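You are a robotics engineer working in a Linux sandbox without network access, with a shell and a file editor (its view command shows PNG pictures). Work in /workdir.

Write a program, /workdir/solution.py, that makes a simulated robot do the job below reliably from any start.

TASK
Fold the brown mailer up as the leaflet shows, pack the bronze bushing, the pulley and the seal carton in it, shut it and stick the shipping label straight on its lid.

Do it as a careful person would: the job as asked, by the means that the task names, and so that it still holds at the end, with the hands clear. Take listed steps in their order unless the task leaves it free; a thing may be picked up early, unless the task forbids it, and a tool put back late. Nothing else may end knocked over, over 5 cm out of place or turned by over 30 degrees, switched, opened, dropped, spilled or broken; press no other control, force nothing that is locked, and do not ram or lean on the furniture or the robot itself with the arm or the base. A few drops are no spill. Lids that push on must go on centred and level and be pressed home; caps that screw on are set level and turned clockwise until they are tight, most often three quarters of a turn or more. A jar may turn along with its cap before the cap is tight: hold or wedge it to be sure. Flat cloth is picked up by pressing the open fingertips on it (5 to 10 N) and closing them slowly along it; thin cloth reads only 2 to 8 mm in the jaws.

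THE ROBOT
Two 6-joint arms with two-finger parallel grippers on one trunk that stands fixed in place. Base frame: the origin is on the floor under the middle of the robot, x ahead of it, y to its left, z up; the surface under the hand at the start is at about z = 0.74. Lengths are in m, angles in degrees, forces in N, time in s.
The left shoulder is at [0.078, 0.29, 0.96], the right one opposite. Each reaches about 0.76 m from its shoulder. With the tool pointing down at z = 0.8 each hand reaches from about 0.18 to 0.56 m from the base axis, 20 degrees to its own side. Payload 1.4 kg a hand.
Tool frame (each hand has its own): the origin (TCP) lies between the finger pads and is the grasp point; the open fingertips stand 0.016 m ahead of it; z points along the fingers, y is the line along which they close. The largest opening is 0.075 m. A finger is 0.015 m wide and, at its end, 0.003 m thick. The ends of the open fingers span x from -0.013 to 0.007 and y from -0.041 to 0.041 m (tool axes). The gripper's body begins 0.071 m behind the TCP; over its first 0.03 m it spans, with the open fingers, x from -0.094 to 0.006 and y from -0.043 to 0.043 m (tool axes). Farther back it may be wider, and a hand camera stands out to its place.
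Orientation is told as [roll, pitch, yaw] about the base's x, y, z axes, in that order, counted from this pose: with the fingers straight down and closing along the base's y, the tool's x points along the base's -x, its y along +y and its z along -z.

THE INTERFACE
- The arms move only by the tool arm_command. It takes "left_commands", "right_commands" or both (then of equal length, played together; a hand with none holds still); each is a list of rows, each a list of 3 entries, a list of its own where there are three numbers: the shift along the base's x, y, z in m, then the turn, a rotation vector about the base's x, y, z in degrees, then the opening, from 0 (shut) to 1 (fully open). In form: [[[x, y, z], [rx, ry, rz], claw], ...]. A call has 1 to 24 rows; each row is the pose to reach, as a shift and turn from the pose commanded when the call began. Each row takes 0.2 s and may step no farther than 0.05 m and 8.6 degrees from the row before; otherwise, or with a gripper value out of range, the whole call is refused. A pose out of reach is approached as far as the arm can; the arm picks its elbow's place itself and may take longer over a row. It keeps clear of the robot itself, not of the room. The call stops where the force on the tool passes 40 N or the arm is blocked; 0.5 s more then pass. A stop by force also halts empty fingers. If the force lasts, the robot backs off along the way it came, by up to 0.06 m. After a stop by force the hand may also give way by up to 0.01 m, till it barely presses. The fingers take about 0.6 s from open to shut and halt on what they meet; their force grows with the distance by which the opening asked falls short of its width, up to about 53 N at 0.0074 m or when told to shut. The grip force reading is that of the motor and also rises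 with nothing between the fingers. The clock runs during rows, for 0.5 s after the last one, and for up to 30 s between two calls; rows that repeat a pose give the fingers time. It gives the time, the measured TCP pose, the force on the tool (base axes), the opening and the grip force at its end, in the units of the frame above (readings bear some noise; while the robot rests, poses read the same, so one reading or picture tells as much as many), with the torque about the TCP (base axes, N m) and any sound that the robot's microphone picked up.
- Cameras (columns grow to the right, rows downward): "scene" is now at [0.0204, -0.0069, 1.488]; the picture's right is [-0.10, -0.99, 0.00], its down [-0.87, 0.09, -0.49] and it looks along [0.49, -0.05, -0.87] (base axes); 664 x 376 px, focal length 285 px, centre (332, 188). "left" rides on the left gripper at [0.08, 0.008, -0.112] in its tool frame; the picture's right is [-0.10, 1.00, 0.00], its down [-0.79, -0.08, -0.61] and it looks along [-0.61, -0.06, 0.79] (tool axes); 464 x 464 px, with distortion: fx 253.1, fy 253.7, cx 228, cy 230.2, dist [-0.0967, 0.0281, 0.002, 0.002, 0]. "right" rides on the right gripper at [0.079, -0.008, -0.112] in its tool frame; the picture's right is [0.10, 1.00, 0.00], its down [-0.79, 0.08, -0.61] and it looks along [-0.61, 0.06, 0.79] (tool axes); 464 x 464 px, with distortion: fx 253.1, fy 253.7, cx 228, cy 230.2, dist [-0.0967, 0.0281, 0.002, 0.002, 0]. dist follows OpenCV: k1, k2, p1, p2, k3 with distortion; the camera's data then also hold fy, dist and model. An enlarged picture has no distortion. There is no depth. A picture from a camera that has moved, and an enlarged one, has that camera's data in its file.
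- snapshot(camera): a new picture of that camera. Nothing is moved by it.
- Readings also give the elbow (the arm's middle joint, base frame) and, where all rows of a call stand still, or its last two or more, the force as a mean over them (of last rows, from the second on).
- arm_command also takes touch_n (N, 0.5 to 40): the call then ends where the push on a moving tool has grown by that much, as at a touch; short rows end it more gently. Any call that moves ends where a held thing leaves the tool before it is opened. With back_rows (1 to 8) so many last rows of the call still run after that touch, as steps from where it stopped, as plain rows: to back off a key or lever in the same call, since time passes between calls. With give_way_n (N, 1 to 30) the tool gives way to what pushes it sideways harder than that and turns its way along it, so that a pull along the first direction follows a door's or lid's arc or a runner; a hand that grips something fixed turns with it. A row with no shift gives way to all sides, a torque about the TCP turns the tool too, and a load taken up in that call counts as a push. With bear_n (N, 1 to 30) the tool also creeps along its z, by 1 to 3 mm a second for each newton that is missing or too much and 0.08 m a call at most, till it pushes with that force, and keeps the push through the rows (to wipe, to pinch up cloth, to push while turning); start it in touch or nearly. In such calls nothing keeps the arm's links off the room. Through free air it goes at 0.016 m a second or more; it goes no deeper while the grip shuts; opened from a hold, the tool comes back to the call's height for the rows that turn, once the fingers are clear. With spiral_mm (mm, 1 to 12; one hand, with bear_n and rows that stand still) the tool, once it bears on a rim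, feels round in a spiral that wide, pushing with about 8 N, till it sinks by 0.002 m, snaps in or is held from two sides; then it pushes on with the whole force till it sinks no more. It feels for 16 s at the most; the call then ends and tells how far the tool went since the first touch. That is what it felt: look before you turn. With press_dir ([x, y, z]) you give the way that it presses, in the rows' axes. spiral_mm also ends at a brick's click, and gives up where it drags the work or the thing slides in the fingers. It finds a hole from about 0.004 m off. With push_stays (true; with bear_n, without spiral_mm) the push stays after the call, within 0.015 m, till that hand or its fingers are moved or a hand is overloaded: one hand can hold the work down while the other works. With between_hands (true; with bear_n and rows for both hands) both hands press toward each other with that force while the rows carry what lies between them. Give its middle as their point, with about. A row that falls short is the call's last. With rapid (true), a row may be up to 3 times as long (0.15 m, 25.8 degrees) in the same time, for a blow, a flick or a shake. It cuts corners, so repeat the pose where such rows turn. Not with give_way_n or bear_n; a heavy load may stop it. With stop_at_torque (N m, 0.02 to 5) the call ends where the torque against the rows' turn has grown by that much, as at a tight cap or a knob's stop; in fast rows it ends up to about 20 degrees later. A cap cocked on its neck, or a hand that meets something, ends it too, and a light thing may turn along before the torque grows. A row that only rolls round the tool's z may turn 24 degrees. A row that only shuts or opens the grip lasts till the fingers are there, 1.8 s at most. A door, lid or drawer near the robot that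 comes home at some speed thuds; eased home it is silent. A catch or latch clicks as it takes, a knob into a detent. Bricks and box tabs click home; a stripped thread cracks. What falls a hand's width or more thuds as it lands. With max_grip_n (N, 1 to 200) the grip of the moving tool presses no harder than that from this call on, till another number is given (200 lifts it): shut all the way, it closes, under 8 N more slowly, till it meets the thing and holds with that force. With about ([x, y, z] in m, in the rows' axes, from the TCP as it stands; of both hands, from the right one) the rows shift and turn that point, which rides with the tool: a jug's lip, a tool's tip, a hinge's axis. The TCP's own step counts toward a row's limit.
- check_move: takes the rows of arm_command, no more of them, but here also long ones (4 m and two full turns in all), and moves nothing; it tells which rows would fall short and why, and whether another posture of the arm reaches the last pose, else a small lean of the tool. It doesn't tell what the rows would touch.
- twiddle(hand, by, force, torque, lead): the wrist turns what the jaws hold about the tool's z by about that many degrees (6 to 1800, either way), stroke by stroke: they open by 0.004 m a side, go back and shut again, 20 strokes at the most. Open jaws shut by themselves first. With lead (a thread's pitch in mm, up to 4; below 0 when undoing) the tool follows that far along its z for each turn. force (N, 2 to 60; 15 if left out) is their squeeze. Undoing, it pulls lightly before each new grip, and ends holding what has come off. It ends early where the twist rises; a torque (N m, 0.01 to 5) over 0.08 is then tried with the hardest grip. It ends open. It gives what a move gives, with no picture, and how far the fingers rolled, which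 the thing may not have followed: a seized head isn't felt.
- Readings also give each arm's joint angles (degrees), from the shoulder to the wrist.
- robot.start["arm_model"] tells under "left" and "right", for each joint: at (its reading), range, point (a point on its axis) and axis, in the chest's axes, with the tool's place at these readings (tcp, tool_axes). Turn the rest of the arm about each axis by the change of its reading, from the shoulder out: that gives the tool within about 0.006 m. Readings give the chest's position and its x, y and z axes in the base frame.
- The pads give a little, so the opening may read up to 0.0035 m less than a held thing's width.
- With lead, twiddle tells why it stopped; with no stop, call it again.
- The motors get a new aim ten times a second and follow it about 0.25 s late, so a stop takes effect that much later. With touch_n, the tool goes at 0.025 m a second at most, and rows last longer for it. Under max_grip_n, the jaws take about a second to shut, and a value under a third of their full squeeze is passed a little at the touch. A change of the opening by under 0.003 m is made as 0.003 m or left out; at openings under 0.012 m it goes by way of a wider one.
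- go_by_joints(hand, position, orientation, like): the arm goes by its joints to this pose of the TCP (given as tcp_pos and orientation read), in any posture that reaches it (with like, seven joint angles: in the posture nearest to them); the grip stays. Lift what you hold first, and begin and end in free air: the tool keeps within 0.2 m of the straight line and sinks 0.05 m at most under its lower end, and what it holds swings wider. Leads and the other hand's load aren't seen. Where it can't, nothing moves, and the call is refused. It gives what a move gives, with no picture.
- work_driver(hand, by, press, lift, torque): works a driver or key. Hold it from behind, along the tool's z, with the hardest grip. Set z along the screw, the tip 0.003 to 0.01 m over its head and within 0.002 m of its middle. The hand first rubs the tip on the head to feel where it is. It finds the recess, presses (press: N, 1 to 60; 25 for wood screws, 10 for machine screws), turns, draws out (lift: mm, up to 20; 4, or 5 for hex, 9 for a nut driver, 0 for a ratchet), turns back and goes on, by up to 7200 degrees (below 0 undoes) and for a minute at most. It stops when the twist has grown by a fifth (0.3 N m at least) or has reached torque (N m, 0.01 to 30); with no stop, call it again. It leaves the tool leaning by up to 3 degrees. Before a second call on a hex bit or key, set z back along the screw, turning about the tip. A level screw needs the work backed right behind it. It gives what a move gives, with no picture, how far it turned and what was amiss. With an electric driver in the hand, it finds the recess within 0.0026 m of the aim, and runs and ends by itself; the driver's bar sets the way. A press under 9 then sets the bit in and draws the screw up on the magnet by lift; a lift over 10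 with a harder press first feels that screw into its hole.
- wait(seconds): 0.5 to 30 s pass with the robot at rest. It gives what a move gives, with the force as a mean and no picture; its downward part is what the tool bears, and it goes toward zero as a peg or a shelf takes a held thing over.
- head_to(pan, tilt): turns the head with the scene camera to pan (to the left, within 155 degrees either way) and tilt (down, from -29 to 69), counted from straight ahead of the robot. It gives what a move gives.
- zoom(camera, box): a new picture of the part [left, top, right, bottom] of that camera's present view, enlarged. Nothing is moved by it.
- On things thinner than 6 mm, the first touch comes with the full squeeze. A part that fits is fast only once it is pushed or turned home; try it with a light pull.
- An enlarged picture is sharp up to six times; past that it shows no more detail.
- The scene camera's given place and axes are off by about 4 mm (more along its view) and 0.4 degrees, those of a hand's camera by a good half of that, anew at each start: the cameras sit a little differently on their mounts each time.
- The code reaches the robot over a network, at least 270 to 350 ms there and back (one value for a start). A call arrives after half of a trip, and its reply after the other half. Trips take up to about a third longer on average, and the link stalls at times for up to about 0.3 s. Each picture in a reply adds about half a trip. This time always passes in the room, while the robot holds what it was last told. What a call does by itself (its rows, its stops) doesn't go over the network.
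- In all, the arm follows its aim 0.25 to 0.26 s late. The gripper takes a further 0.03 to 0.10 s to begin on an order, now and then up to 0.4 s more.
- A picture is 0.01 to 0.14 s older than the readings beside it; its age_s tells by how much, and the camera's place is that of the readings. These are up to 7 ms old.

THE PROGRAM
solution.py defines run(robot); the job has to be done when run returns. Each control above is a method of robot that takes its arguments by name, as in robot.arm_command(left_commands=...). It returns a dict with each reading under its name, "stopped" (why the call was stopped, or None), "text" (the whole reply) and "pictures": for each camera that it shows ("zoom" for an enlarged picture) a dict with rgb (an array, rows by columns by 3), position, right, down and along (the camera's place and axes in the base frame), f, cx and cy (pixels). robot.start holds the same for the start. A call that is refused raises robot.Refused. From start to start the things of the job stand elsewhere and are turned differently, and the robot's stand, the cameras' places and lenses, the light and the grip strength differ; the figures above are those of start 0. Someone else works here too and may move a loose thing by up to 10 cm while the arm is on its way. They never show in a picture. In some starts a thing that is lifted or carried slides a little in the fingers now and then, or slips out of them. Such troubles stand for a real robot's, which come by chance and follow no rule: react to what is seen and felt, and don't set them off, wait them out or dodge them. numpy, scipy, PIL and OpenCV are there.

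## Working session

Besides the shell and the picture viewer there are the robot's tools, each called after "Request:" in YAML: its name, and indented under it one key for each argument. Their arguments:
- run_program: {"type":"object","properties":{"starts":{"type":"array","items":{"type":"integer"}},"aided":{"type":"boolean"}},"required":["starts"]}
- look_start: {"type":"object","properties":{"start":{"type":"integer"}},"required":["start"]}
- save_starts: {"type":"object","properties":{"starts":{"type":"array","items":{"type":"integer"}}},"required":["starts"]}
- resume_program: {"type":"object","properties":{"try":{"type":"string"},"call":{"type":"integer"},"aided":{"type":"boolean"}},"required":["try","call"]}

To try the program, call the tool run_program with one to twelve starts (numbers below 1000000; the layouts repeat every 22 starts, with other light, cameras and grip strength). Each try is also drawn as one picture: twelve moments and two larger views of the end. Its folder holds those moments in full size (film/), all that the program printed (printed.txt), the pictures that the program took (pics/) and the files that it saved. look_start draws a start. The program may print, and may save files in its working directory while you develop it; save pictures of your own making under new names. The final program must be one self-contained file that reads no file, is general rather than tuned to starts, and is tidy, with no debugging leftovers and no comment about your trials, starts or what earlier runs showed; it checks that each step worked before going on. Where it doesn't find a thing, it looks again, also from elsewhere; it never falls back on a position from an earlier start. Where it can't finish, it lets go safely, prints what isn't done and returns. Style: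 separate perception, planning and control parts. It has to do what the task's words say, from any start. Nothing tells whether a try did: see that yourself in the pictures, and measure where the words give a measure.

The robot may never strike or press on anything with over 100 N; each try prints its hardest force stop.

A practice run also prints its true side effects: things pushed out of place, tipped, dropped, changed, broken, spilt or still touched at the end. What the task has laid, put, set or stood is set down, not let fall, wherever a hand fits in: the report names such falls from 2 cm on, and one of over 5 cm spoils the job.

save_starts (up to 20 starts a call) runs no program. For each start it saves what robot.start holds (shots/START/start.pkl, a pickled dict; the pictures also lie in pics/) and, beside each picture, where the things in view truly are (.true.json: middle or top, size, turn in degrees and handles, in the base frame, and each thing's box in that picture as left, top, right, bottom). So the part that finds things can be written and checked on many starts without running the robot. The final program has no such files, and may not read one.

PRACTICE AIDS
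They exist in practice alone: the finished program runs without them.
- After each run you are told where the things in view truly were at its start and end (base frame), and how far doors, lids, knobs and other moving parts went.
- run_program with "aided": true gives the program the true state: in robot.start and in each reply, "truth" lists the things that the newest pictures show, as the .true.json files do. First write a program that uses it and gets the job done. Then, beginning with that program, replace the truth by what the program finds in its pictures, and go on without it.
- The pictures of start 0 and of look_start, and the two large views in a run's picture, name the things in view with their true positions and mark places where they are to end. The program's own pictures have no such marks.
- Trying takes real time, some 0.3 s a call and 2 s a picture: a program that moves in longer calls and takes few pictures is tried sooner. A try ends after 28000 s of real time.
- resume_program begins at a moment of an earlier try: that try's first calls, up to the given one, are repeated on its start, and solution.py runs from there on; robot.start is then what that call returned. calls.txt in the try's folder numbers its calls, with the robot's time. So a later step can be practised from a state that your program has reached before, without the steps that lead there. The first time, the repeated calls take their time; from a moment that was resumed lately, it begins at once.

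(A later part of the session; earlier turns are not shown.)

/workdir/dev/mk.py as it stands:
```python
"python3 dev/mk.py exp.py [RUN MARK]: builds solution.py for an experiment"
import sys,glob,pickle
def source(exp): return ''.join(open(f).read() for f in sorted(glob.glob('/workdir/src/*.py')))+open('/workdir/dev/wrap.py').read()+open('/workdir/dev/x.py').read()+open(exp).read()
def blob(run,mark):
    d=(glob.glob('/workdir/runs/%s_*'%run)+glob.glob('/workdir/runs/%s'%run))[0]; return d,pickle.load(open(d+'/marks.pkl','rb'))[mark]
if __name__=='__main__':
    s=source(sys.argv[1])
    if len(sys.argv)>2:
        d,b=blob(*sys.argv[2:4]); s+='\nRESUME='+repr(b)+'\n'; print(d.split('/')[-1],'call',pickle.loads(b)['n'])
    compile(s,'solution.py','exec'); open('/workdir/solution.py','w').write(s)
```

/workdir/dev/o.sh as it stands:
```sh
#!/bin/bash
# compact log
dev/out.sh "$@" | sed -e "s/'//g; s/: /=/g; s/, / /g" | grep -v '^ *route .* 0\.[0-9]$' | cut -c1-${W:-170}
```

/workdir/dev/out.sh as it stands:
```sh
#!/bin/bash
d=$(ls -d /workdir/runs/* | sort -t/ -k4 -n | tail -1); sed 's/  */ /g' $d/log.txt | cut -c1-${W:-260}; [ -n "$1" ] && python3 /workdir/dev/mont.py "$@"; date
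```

Request:
resume_program:
  try: "064_start5"
  call: 327
  aided: true

```text
start 5: the program ran to its end; ended at 952 s after 51 calls; force stops 0; side effects: none; picture: runs/066_start5/film.png
truly, at the start (base frame, m): brown mailer middle [0.353, 0.16, 0.741], turned -91.0 degrees; bronze bushing middle [0.293, 0.471, 0.749], turned 61.0 degrees; brown mailer inside top [0.357, 0.16, 0.743], turned -91.0 degrees; pulley middle [0.457, 0.446, 0.748], turned 45.0 degrees; seal carton middle [0.604, 0.357, 0.748], turned 109.0 degrees; shipping label middle [0.375, -0.267, 0.815], turned -94.0 degrees; label feeder middle [0.423, -0.27, 0.777], turned -94.0 degrees; brown mailer left front ear middle [0.274, 0.275, 0.741], turned to -0.0 degrees (shut 90.0, open 0.0); brown mailer left outer wall middle [0.356, 0.285, 0.741], turned to -0.0 degrees (shut 90.0, open 0.0); brown mailer left wall top middle [0.357, 0.32, 0.741], turned to -0.0 degrees (shut 90.0, open 0.0); brown mailer left inner wall middle [0.358, 0.354, 0.741], turned to -0.0 degrees (shut 90.0, open 0.0); brown mailer front wall middle [0.27, 0.162, 0.741], turned to 0.0 degrees (shut 90.0, open 0.0); brown mailer left back ear middle [0.437, 0.271, 0.741], turned to 0.0 degrees (shut 90.0, open 0.0); brown mailer back wall middle [0.436, 0.158, 0.741], turned to -0.0 degrees (shut 90.0, open 0.0); brown mailer right front ear middle [0.269, 0.05, 0.741], turned to -0.0 degrees (shut 90.0, open 0.0); brown mailer left lid wing middle [0.52, 0.261, 0.741], turned to 0.0 degrees (shut 90.0, open 0.0)
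truly, at the end (base frame, m): brown mailer middle [0.393, 0.07, 0.741], turned -83.0 degrees; bronze bushing middle [0.293, 0.471, 0.749], turned 61.0 degrees; brown mailer inside top [0.397, 0.07, 0.743], turned -83.0 degrees; pulley middle [0.457, 0.446, 0.748], turned 45.0 degrees; seal carton middle [0.604, 0.357, 0.748], turned 109.0 degrees; shipping label middle [0.375, -0.267, 0.815], turned -94.0 degrees; brown mailer left inner wall middle [0.375, 0.211, 0.827], turned to 15.0 degrees (shut 90.0, open 0.0); brown mailer left wall top middle [0.376, 0.203, 0.794], turned to 10.7 degrees (shut 90.0, open 0.0); label feeder middle [0.423, -0.27, 0.777], turned -94.0 degrees; brown mailer left lid wing middle [0.44, 0.161, 0.859], turned to 83.0 degrees (shut 90.0, open 0.0); brown mailer left outer wall middle [0.379, 0.182, 0.766], turned to 51.3 degrees (shut 90.0, open 0.0); brown mailer left front ear middle [0.353, 0.153, 0.772], turned to 97.1 degrees (shut 90.0, open 0.0); brown mailer left back ear middle [0.411, 0.161, 0.772], turned to 94.1 degrees (shut 90.0, open 0.0); brown mailer tuck flap middle [0.502, 0.083, 0.918], turned to 17.4 degrees (shut 90.0, open 0.0); brown mailer lid middle [0.47, 0.079, 0.848], turned to -29.3 degrees (shut 90.0, open 0.0); brown mailer front wall middle [0.341, 0.063, 0.773], turned to 89.5 degrees (shut 90.0, open 0.0)
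truly, parts that move: brown mailer left front ear turns from 90 (shut) to 0 (open) degrees: -0 at the start, -0 to 110.5 on the way, 97.1 at the end; brown mailer left outer wall turns from 90 (shut) to 0 (open) degrees: -0 at the start, -0.1 to 91 on the way, 51.3 at the end; brown mailer left wall top turns from 90 (shut) to 0 (open) degrees: -0 at the start, -0 to 28 on the way, 10.7 at the end; brown mailer left inner wall turns from 90 (shut) to 0 (open) degrees: -0 at the start, -0 to 38.5 on the way, 15 at the end; brown mailer front wall turns from 90 (shut) to 0 (open) degrees: 0 at the start, 0 to 89.5 on the way, 89.5 at the end; brown mailer left back ear turns from 90 (shut) to 0 (open) degrees: 0 at the start, 0 to 110.7 on the way, 94.1 at the end; brown mailer back wall turns from 90 (shut) to 0 (open) degrees: -0 at the start, -0 to 88.8 on the way, 88.8 at the end; brown mailer right front ear turns from 90 (shut) to 0 (open) degrees: -0 at the start, -0 to 89.4 on the way, 89.4 at the end
```

```bash
cd /workdir && W=250 dev/o.sh 3 500 all 2>&1 | sed 's/ l=-..//; s/ tf=1.//; s/ r[fb]e=..//g; s/ r[IOT]=..//g; s/\[0.3[0-9]* 0.1[0-9]* 0.74.\] -9..0 0//' | grep -v "^ \[" | cut -c1-130
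```

```text
 l tip [-182.9 -87.8 211. ] lag [-1.3 1.3 -1. ] F [ 0.8 0.6 -1.9] w 0.0
 r tip [454.4 -76.6 211.5] lag [ 1.3 -1.8 -1.5] F [0.8 2.3 1.3] w 0.0
 #331 pic0 scene fit 0.62 [385.8 134.8] -92.3 {fw=91 bw=87 lfe=97 lbe=94 lW=43}
pinch 9.3 left 36 (-163 -28) -1 20
 hover l tip [-194.8 -28.3 7.6] lag [ 0.5 0.3 -0.8] F [-0. 0.5 1.2] w 75.0
 pressed l tip [-194.4 -29.8 2.2] lag [ 0.2 1.8 -1.3] F [ 4. -2.2 29.1] w 74.7
 pinched l tip [-196.8 -29.2 2.1] lag [ 2.6 1.2 -1.2] F [ 1.2 -3.5 29.5] w 65.7
 #336 lifted  {bw=89 fw=90 lbe=94 lfe=97 lI=38 lW=42 lT=2}
 l tip [-188.2 -26.8 23.7] lag [ 0.2 -1.2 -1.6] F [-2.4 -2.6 28.7] w 61.7
 #339 rest  {bw=89 fw=90 lbe=94 lfe=97 lI=15 lW=42}
 #342 pic2 scene fit 0.58 [385.8 134.8] -92.3 {fw=91 bw=87 lfe=97 lbe=94 lI=15 lW=43}
MARK pinched 342
roll 0.11150667838305349 21.219823675720832
hold 1.3567721928210275
 l tip [-237. -18.2 4.8] lag [-0.9 0.8 0.8] F [ 0.6 -1.2 1.9] w 0.0
MARK entry 349
 #350  {bw=89 fw=90 lI=15}
 l tip [-221.3 -17.8 3.7] lag [0.3 0.4 2. ] F [-2.4 1.6 -0.4] w 0.0
 #351  {bw=89 fw=90 lI=29 lO=2 lT=7}
 l tip [-210.1 -17.5 29.8] lag [ 4.5 -1.7 -0.4] F [-3.4 3.3 -1.5] w 0.0
 #352  {bw=89 fw=90 lfe=97 lI=35 lO=17 lT=11}
 l tip [-186.6 -17. 64.9] lag [ 3.2 -0.8 2. ] F [-2.9 2.9 -2. ] w 0.0
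 #353  {bw=89 fw=90 lfe=97 lI=27 lO=62 lT=8}
 l tip [-125. -15.6 92. ] lag [ 4.9 -2.6 0.9] F [-3.5 3.9 0.2] w 0.0
 #354  {bw=89 lbe=94 lfe=97 lI=15 lO=90 lT=3}
 l tip [-91.4 -16.3 83.1] lag [ 9.7 -1.4 -0. ] F [-5.1 -2.9 4.1] w 0.0
 #355 open  {bw=89 lbe=96 lfe=97 lI=15 lO=91 lT=4}
 l tip [-110.2 -16.7 83.7] lag [10.4 -5.3 -0.6] F [-1.3 3.7 1.2] w 35.3
MARK open 355
 #356 miss [16. -5. -4.]  {bw=89 lbe=96 lfe=97 lI=15 lO=91 lT=5}
 l tip [-110.8 -17.2 79.6] lag [15.8 -4.8 -3.6] F [-5.6 0.4 10.5] w 35.2
 #357 miss [16. -5. -7.]  {bw=89 lbe=97 lfe=97 lI=14 lO=91 lT=8}
 l tip [-111.2 -17.2 76. ] lag [27.2 -8.1 -9.5] F [-8. -0.6 15.5] w 34.8
 #358 miss [ 15. -5. -14.]  {bw=89 lbe=102 lfe=102 lI=12 lO=91 lT=12}
 l tip [-109.9 -17.1 76.4] lag [ 33.7 -10.3 -20.5] F [-11.2 -1.1 23.3] w 34.6
 #359 down  {bw=89 lbe=104 lfe=104 lI=18 lO=91 lT=8}
 l tip [-116. -18.1 62.3] lag [25. -3.9 -8.3] F [-5.4 -2.9 10.8] w 37.0
 #360 down  {bw=89 lbe=104 lfe=104 lI=17 lO=91 lT=9}
 l tip [-117.2 -17.7 61. ] lag [ 29.2 -4.3 -17. ] F [-8.2 -1.7 17. ] w 39.1
 #361 down  {bw=89 lbe=111 lfe=110 lI=4 lO=91 lT=28}
 l tip [-123.7 -15.5 33.8] lag [ 39.7 -6.5 -24.8] F [-13.8 -2.4 25.3] w 30.4
MARK down 361
 #362 in  {bw=89 lbe=110 lfe=110 lI=4 lO=91 lT=28}
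 l tip [-122.2 -14. 28.4] lag [ 35.2 -8. -20.4] F [-9.4 -2.2 20.5] w 21.3
 #363 shut  {bw=89 lbe=108 lfe=108 lI=19 lO=91 lT=25}
 l tip [-113.5 -13.4 18. ] lag [ 26.5 -8.6 -10. ] F [-8.1 -0.8 12.8] w 0.0
MARK shut 363
 #364 open  {bw=89 lbe=98 lfe=99 lI=12 lO=91 lT=12}
 l tip [-120.1 -16.2 25.1] lag [6.6 2.8 3. ] F [-0.6 0.1 -3.1] w 19.8
 #365 grip  {bw=89 lbe=94 lfe=97 lI=15 lO=89 lT=11}
 l tip [-117.5 -16. 26.1] lag [4. 2.6 1.9] F [-1.2 0.2 -2. ] w 0.0
 #366 slide  {bw=88 fw=90 lbe=95 lfe=97 lO=90 lT=25}
 l tip [-115.6 -20.6 1.9] lag [2.1 7.2 4.1] F [-1. 1.7 0. ] w 0.0
 #367 open  {bw=88 lbe=94 lfe=97 lI=11 lO=89 lT=10}
 l tip [-121.9 -20.5 24.7] lag [ 6.4 -0.1 3.3] F [-0.9 3.2 -1.4] w 19.9
 #368 grip  {bw=88 lbe=94 lfe=97 lI=16 lO=86 lT=12}
 l tip [-120.5 -21.6 25.8] lag [4.9 1. 2.2] F [-0.4 2.7 -1.4] w 0.0
 #369 slide  {bw=89 fw=89 lbe=94 lfe=97 lO=90 lT=18}
 l tip [-121.7 -36.2 1.5] lag [ 6.2 15.6 4.5] F [-1.2 -1. 0.6] w 0.0
 #370 open  {bw=89 lbe=94 lfe=97 lI=13 lO=85 lT=10}
 l tip [-125.9 -36.7 25.3] lag [4.1 0.5 2.7] F [-0.8 2.7 -1.4] w 19.9
 #371 grip  {bw=89 lbe=94 lfe=97 lI=16 lO=83 lT=12}
 l tip [-124.8 -36.9 25.7] lag [3.1 0.7 2.3] F [-0.4 2.7 -1.8] w 0.0
 #372 slide  {bw=89 fw=89 lbe=94 lfe=97 lO=88 lT=12}
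 l tip [-126.9 -50.6 1.4] lag [ 5.2 14.4 4.6] F [-0.9 -0.5 2.5] w 0.0
 #373 opened  {bw=89 fw=89 lbe=96 lfe=97 lO=91 lT=13}
 l tip [-130.4 -48.6 2.4] lag [ 8.6 12.5 3.6] F [-2.7 -0.2 0. ] w 29.8
 #374 out  {bw=89 fw=89 lfe=97 lI=10 lO=90 lT=9}
 l tip [-102.4 -27.7 91.5] lag [13.4 5.7 3.5] F [-1.1 -0.1 -1.5] w 29.8
 route left 1 2.3
 #378 pic3 scene fit 0.17 [385.8 134.8] -92.3 {fw=89 bw=89 lfe=97 lbe=94 lO=90 lT=9 lI=10 lW=43}
MARK rolled 378
calls 378 real 170 s
/workdir/runs/066_start5 4
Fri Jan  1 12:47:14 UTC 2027
```

```bash
cd /workdir
sed -n '/^def back_wall/,/^def limited/p;/^def fold_reached/,/^def moved/p' dev/x.py; cat dev/e18.py
```

```text
def back_wall(job, hold_s=6, F=20):
    rig=job.rig; P=job.planner; M=job.mailer; X=-60; t0=M.angles['tuck flap']; soft={'left lid wing':25,'left back ear':25}
    T=[Touch(M.at(-90,262,6),[M],back=0.05),Touch(M.at(-90,262,6),[M]),Touch(M.at(-64,260,6),[M])]
    T+=[touch_on(M,'tuck flap',(X,252),{'back wall':a,'lid':.45*a,'tuck flap':t0+a,**soft},0.3) for a in (10,20,30)]
    T+=[touch_on(M,'lid',(X-10,165),{'back wall':42,'lid':12,**soft},0.7)]
    T+=arc_touches(M,'back wall',(-72,106),[55,70,90,110,130,140,150,158],lambda a:0.003*(0.45*a+3),lambda a:{'lid':min(0,90-a),'tuck flap':t0,**(soft if a<120 else {})})
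    c,aims=P.stroke('left',T,idle(job,'right')); log('stroke',c); tell(job,aims[::4]+aims[-1:])
    c,hold=P.hold('right',[M.at(x,-24,2.8) for x in (-20,0,20)],F,[M,M.folded({'back wall':160,'lid':-58,'tuck flap':t0})],P.swept('left',aims[7:])); log('hold',c); tell(job,[hold]); why(job,'right',hold,[M],P.swept('left',aims))
    job.hold_down('right',hold,F)
    h='left'; job.travel(h,aims[0]); rig.approach(h,aims[1]); show(h); mark('ready1')
    rig.move(h,*aims[2:7],step=10*MM); ang(); off=lead(job,h,aims[7:12]); crease_wall(job,h,'back wall',aims[12:],T[12:],off,hold_s); peek(0,30,50,.18)
    rig.move(h,*[a._replace(push=NO_PUSH) for a in aims[:6:-1]],step=15*MM); ang()
    set_folds(job,back_wall=90,lid=-30,left_back_ear=-44,right_back_ear=-44)
    a=rig.arms[h].aim(); rig.move(h,Aim(a.tip+M.way(-.07,0,0.01))); ang()
    job.let_go('right'); home(job); ang()
    relook(job,shift=.012,back_wall=(90,6),lid=(-30,8),left_back_ear=(-44,4),right_back_ear=(-44,4),tuck_flap=(20,5)); mark('back')
def front_wall(job, hold_s=5, X=10, F=22):
    rig=job.rig; P=job.planner; M=job.mailer; a0=M.angles['front wall']
    T=arc_touches(M,'front wall',(X,-103),[30,45,60,75,90,110,130,140,150,158],lambda a:0.003*(0.45*a+3),lambda a:{n:np.interp(a,[134,160],[0,-75]) for n in ('left front ear','right front ear')})
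    T[:3]=[t._replace(mailers=[M.folded({'front wall':a})]) for t,a in zip(T,(50,62,72))]
    edge=51.7+63*cos(a0)
    T=[Touch(M.at(X,-edge-12,7),[M],back=0.05),Touch(M.at(X,-edge-12,7),[M]),Touch(M.at(X,-edge+10,8),[M.folded({'front wall':40})],M.way(0,1,0),0.5)]+T
    c,aims=P.stroke('right',T,idle(job,'left')); log('stroke',c)
    c,hold=P.hold('left',[M.at(x,y,2.8) for x in (-70,-58) for y in (24,31)],F,[t.mailers[0] for t in T[6:]],P.swept('right',aims)); log('hold',c); tell(job,[hold])
    c,aims=P.stroke('right',T,P.swept('left',[hold])); log('stroke',c); tell(job,aims[::3])
    why(job,'left',hold,[t.mailers[0] for t in T],P.swept('right',aims)); job.hold_down('left',hold,F); ang('held')
    h='right'; job.travel(h,aims[0]); rig.approach(h,aims[1]); show(h); mark('ready2')
    rig.move(h,aims[2],step=8*MM,hold=2); ang(); show(h); rig.move(h,*aims[3:5],step=8*MM); ang(); show(h)
    off=lead(job,h,aims[5:10]); crease_wall(job,h,'front wall',aims[10:],T[10:],off,hold_s); peek(0,0,30,.15)
    rig.move(h,*[a._replace(push=NO_PUSH) for a in aims[:4:-1]],step=15*MM); a=rig.arms[h].aim(); rig.move(h,Aim(a.tip-0.06*a.axes[:,2])); ang()
    set_folds(job,front_wall=90,left_front_ear=-44,right_front_ear=-44); job.let_go('left'); home(job)
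    ang(); relook(job,shift=.012,front_wall=(90,6),back_wall=(90,5),left_front_ear=(-44,4),right_front_ear=(-44,4)); mark('front')
def coming(touch, far=0.07): return [touch._replace(back=far*k, force=0) for k in (1, .65, .35, .15)]
def ear_touches(M, side, end, top=168, r=36):
    sx = -1 if side == 'left' else 1; sy = -1 if end == 'front' else 1; name = '%s %s ear' % (side, end); a0 = M.angles[name]; wall=end+' wall'; T=[]
    for a in np.linspace(a0-32, top, int((top - a0+32) / 15) + 2):
        t = touch_on(M, name, (sx * (90 + r), sy * (51.7 + np.interp(a,[0,90,150],[17,30,20]))), {name:a}, (0.45 * max(a, 0) + 6) / r * (a>a0))
        ear = a + np.interp(a,[0,70],[32,0])
        T.append(t._replace(mailers=[M.folded({name:ear}), M.folded({name:ear, wall:np.interp(a,[0,50,110,150],[M.angles[wall],93,93,78])})][:1+(a>0)]))
    return name, coming(T[0]) + T
def why(job, hand, aim, mailers, others=None):
    "what limits a pose"
    arm=job.rig.arms[hand]; q=arm.postures(aim.tip,aim.axes); B=arm.balls(q,aim.width or 0.0); n=len(hand_balls(0)); far=B[B[:,3]>2.5*MM]
    d={}
    for name in NAMES:
        v=min((m.distance(far[:n,:3],[name])-far[:n,3]).min() for m in mailers)
        if v<0.008: d[SHORT(name)]=round(v*1e3)
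    o=job.rig.arms[other(hand)].balls() if others is None else others
    log('      why',d,'margin %.0f'%arm.chain.margin(q),'body %.0f'%(room_to_body(B[:n+5]).min()*1e3),'arm %.0f'%(gap_between(B,o)*1e3),'table %.0f'%((far[:,2]-far[:,3]).min()*1e3-740),(q/DEG).round())
def limited(v, size): return v * min(1, size / max(np.linalg.norm(v), 1e-9))
def fold_reached(job, hand, crease):
    "the angle at which the fingertips hold a panel, and how far from the crease they touch it"
    m = job.mailer.folded({crease: 0}); P = PANELS[crease]; R, s = m.frames[crease]
    tip, axes = job.rig.arms[hand].pose(); v = (tip - s) @ R - P.pivot
    out = np.cross(UP, P.axis); a = np.degrees(np.arctan2(v[2], v @ out)) % 360; r = np.hypot(v[2], v @ out)
    return round(a + np.degrees(0.007 / r)), round(r*1e3)
def crease_wall(job, hand, crease, aims, T, offset, hold_s):
    rig = job.rig
    for a, t, f in zip(aims, T, (12, 18, 20)):
        offset = offset - t.toward * (offset @ t.toward)
        rig.move(hand, a._replace(tip=a.tip + offset, push=f * t.toward), step=8*MM, hold=2); ang((f, fold_reached(job, hand, crease)))
    for f in (24, 28, 32):
        wait(job, 2); ang((f, fold_reached(job, hand, crease))); show(hand)
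        if fold_reached(job, hand, crease)[0] > 158: break
        rig.move(hand, Aim(push=f * t.toward), hold=1)
    wait(job, hold_s); ang((f, fold_reached(job, hand, crease)))
def nudge(job, h, wall, x, to, z=48, hold_s=0):
    rig=job.rig; P=job.planner; M=job.mailer; sy=-1 if wall=='front wall' else 1; a0=M.angles[wall]; s=np.sign(to-a0)
    T=[]
    for a in (a0-s*14, a0, (a0+to)/2, to):
        m=M.folded({wall:a}); T.append(Touch(m.on_panel(wall,x,sy*(51.7+z),-1.4*s), [M.folded({wall:min(a,a0) if s<0 else max(a,a0)})], s*m.face(wall), 1.0*(a==to)))
    T=coming(T[0],.05)+T
    c,aims=P.stroke(h,T); log('nudge',c); tell(job,aims[4:5])
    job.travel(h,aims[0]); rig.move(h,*aims[1:4]); rig.approach(h,aims[4]); rig.move(h,*aims[5:],step=5*MM,hold=2); ang('nudged'); show(h)
    if hold_s: wait(job,hold_s)
    rig.move(h,*aims[5::-1],step=10*MM); true_folds(job); ang()
def hold_for(job,o,x,F=15,others=None):
    M=job.mailer; c,hold=job.planner.hold(o,[M.at(x,y,2.8) for y in (-15,15)],F,[M],idle(job,other(o)) if others is None else others); log('hold',c); job.hold_down(o,hold,F)
def fold_ear(job, side, end, top=168, F=15, hold_s=0.5, keep=False):
    rig=job.rig; P=job.planner; M=job.mailer; h=side; o=other(h); sx=1 if side=='left' else -1; wall=end+' wall'
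    name,T=ear_touches(M,side,end,top=top)
    if not rig.arms[o].row.push.any():
        c,aims=P.stroke(h,T,idle(job,o))
        c,hold=P.hold(o,[M.at(sx*x,y,2.8) for x in (60,) for y in (-15,15)],F,[M],P.swept(h,aims)); log('hold',c); tell(job,[hold]); job.hold_down(o,hold,F)
    if M.angles[wall]>90: nudge(job,h,wall,-sx*55,74)
    if 'DRY' not in globals(): true_place(job)
    M=job.mailer; name,T=ear_touches(M,side,end,top=top); c,aims=P.stroke(h,T); log(name,'stroke',c); tell(job,aims[1::5]+aims[-1:])
    job.travel(h,aims[0]); rig.move(h,*aims[1:4]); rig.approach(h,aims[4]); show(h); ang()
    rig.move(h,*aims[5:12],step=10*MM,hold=1); ang(); show(h)
    rig.move(h,*aims[12:16],step=10*MM,hold=1); ang(); show(h)
    rig.move(h,*aims[16:],step=10*MM,hold=3); ang(); show(h)
    if hold_s: wait(job,hold_s)
    rig.move(h,*[a._replace(push=NO_PUSH) for a in aims[:-8:-1]],step=12*MM,hold=1)
    a=rig.arms[h].aim(); rig.move(h,Aim(a.tip-0.07*a.axes[:,2])); true_folds(job); ang('rest'); mark(side+end)
    if 'DRY' in globals(): job.belief.expect_fold(name,1,92)
    if not keep: job.let_go(o)
def moved(M, xy, yaw):
def exp(job):
    rig=job.rig; true_things(job)
    if 'DRY' in globals(): job.belief.mean[[0,1,5]]=.39,.05,-60*DEG; rig.swing({h:ready_aim(h) for h in HANDS})
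    else: job.place_blank(np.array([.39,.05])+.035*np.array([sin(60),cos(60)]),-60); ang(); mark('placed')
    pinch_lift(job,'left',(-30,214.2),(0,1),57.6,(-1,0),pitch=25,tilt=52); set_folds(job,tuck_flap=23); home(job); relook(job,tuck_flap=(23,5))
    pinch_lift(job,'left',(-40,-51.7),(0,-1),62.9,(-1,0),pitch=15); set_folds(job,front_wall=17); home(job); relook(job,front_wall=(17,5)); mark('pinched')
    back_wall(job)
    front_wall(job)
```

```bash
cd /workdir && cat src/55_eyes.py; grep -n "^def \|^class \|^    def " src/30_belief.py src/35_edges.py; wc -l src/*.py
```

```text
# ======================================================================================
# Perception in action: taking the pictures that the estimate needs
# ======================================================================================


class Eyes:
    def __init__(self, rig, belief):
        self.rig, self.belief = rig, belief
        self.overview = None

    def survey(self, pan=0.0, tilt=56.0):
        self.rig.turn_head(pan, tilt)
        self.overview = self.rig.view("scene")
        return self.overview

    def close_view(self, place, radius):
        """An enlarged picture of the scene round a place."""
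        camera = self.belief.camera(self.overview)[0]
        size = np.array([camera.width, camera.height])
        half = min(camera.picture["f"] * radius / np.linalg.norm(place - camera.position), camera.height / 2)
        middle = np.clip(camera.project(place), half, size - half)
        return self.rig.view("scene", np.r_[middle - half, middle + half])

    def update(self, views, start=None, reaches=(8, 5, 3, 2)):
        """Take views into the estimate if the mailer's edges fit them. Returns the share that fitted."""
        mean, cov, matches = fit_edges(self.belief, views, start, reaches)
        if match_share(matches) > 0.6:
            self.belief.mean, self.belief.cov = mean, cov
        return match_share(matches)

    def find_flat_blank(self, near):
        view = self.close_view(near, 0.27)
        _, centre, yaw = search_flat_blank(self.belief, view)
        self.belief.expect_place(0.02, 5, centre, yaw)
        return self.update([view]) > 0.6

    def calibrate_with(self, hand):
        view = self.rig.view(hand)
        return self.update([view], align_hand_view(self.belief, view), (5, 3, 2)) > 0.6
src/30_belief.py:7:class Camera:
src/30_belief.py:8:    def __init__(self, picture, position, axes):
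src/30_belief.py:12:    def project(self, points):
src/30_belief.py:25:    def shows(self, pixels, border=3):
src/30_belief.py:28:    def moved(self, twist, centre):
src/30_belief.py:33:class View:
src/30_belief.py:36:    def __init__(self, name, picture, joints, widths):
src/30_belief.py:47:def read(image, pixels):
src/30_belief.py:59:class Belief:
src/30_belief.py:62:    def __init__(self):
src/30_belief.py:77:    def mailer(self, state=None):
src/30_belief.py:81:    def loosen(self, index, spread, value=None):
src/30_belief.py:88:    def expect_place(self, shift, degrees, centre=None, yaw=None):
src/30_belief.py:93:    def expect_fold(self, crease, spread, angle=None):
src/30_belief.py:96:    def joint_errors(self, hand, joints, state=None):
src/30_belief.py:101:    def camera(self, view, state=None, play=np.zeros(6)):
src/30_belief.py:122:    def robot_balls(self, view, state=None):
src/35_edges.py:5:def hidden_by_balls(eye, points, balls, margin):
src/35_edges.py:16:class Outline:
src/35_edges.py:19:    def __init__(self, mailer, camera, balls=None):
src/35_edges.py:45:    def slopes(self, mailer, camera, camera_slopes, play_slopes):
src/35_edges.py:59:def find_edges(view, outline, reach, card_warmth, candidates=3):
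src/35_edges.py:83:def fit_edges(belief, views, start=None, reaches=(8, 5, 3, 2)):
src/35_edges.py:119:def match_share(matches, names=NAMES):
src/35_edges.py:124:def card_contrast(view):
src/35_edges.py:134:def flat_rim():
src/35_edges.py:144:def search_flat_blank(belief, view):
src/35_edges.py:165:def align_hand_view(belief, view):
  243 src/10_base.py
  164 src/20_arm.py
  129 src/30_belief.py
  185 src/35_edges.py
  253 src/50_rig.py
   41 src/55_eyes.py
   82 src/60_plans.py
  173 src/62_strokes.py
   88 src/70_steps.py
 1358 total
```

```bash
cd /workdir && wc -l src/* dev/x.py dev/wrap.py dev/mk.py dev/dry.py && nproc
```

```text
  243 src/10_base.py
  164 src/20_arm.py
  129 src/30_belief.py
  185 src/35_edges.py
  253 src/50_rig.py
   41 src/55_eyes.py
   82 src/60_plans.py
  173 src/62_strokes.py
   88 src/70_steps.py
  242 dev/x.py
   69 dev/wrap.py
   10 dev/mk.py
   24 dev/dry.py
 1703 total
2
```

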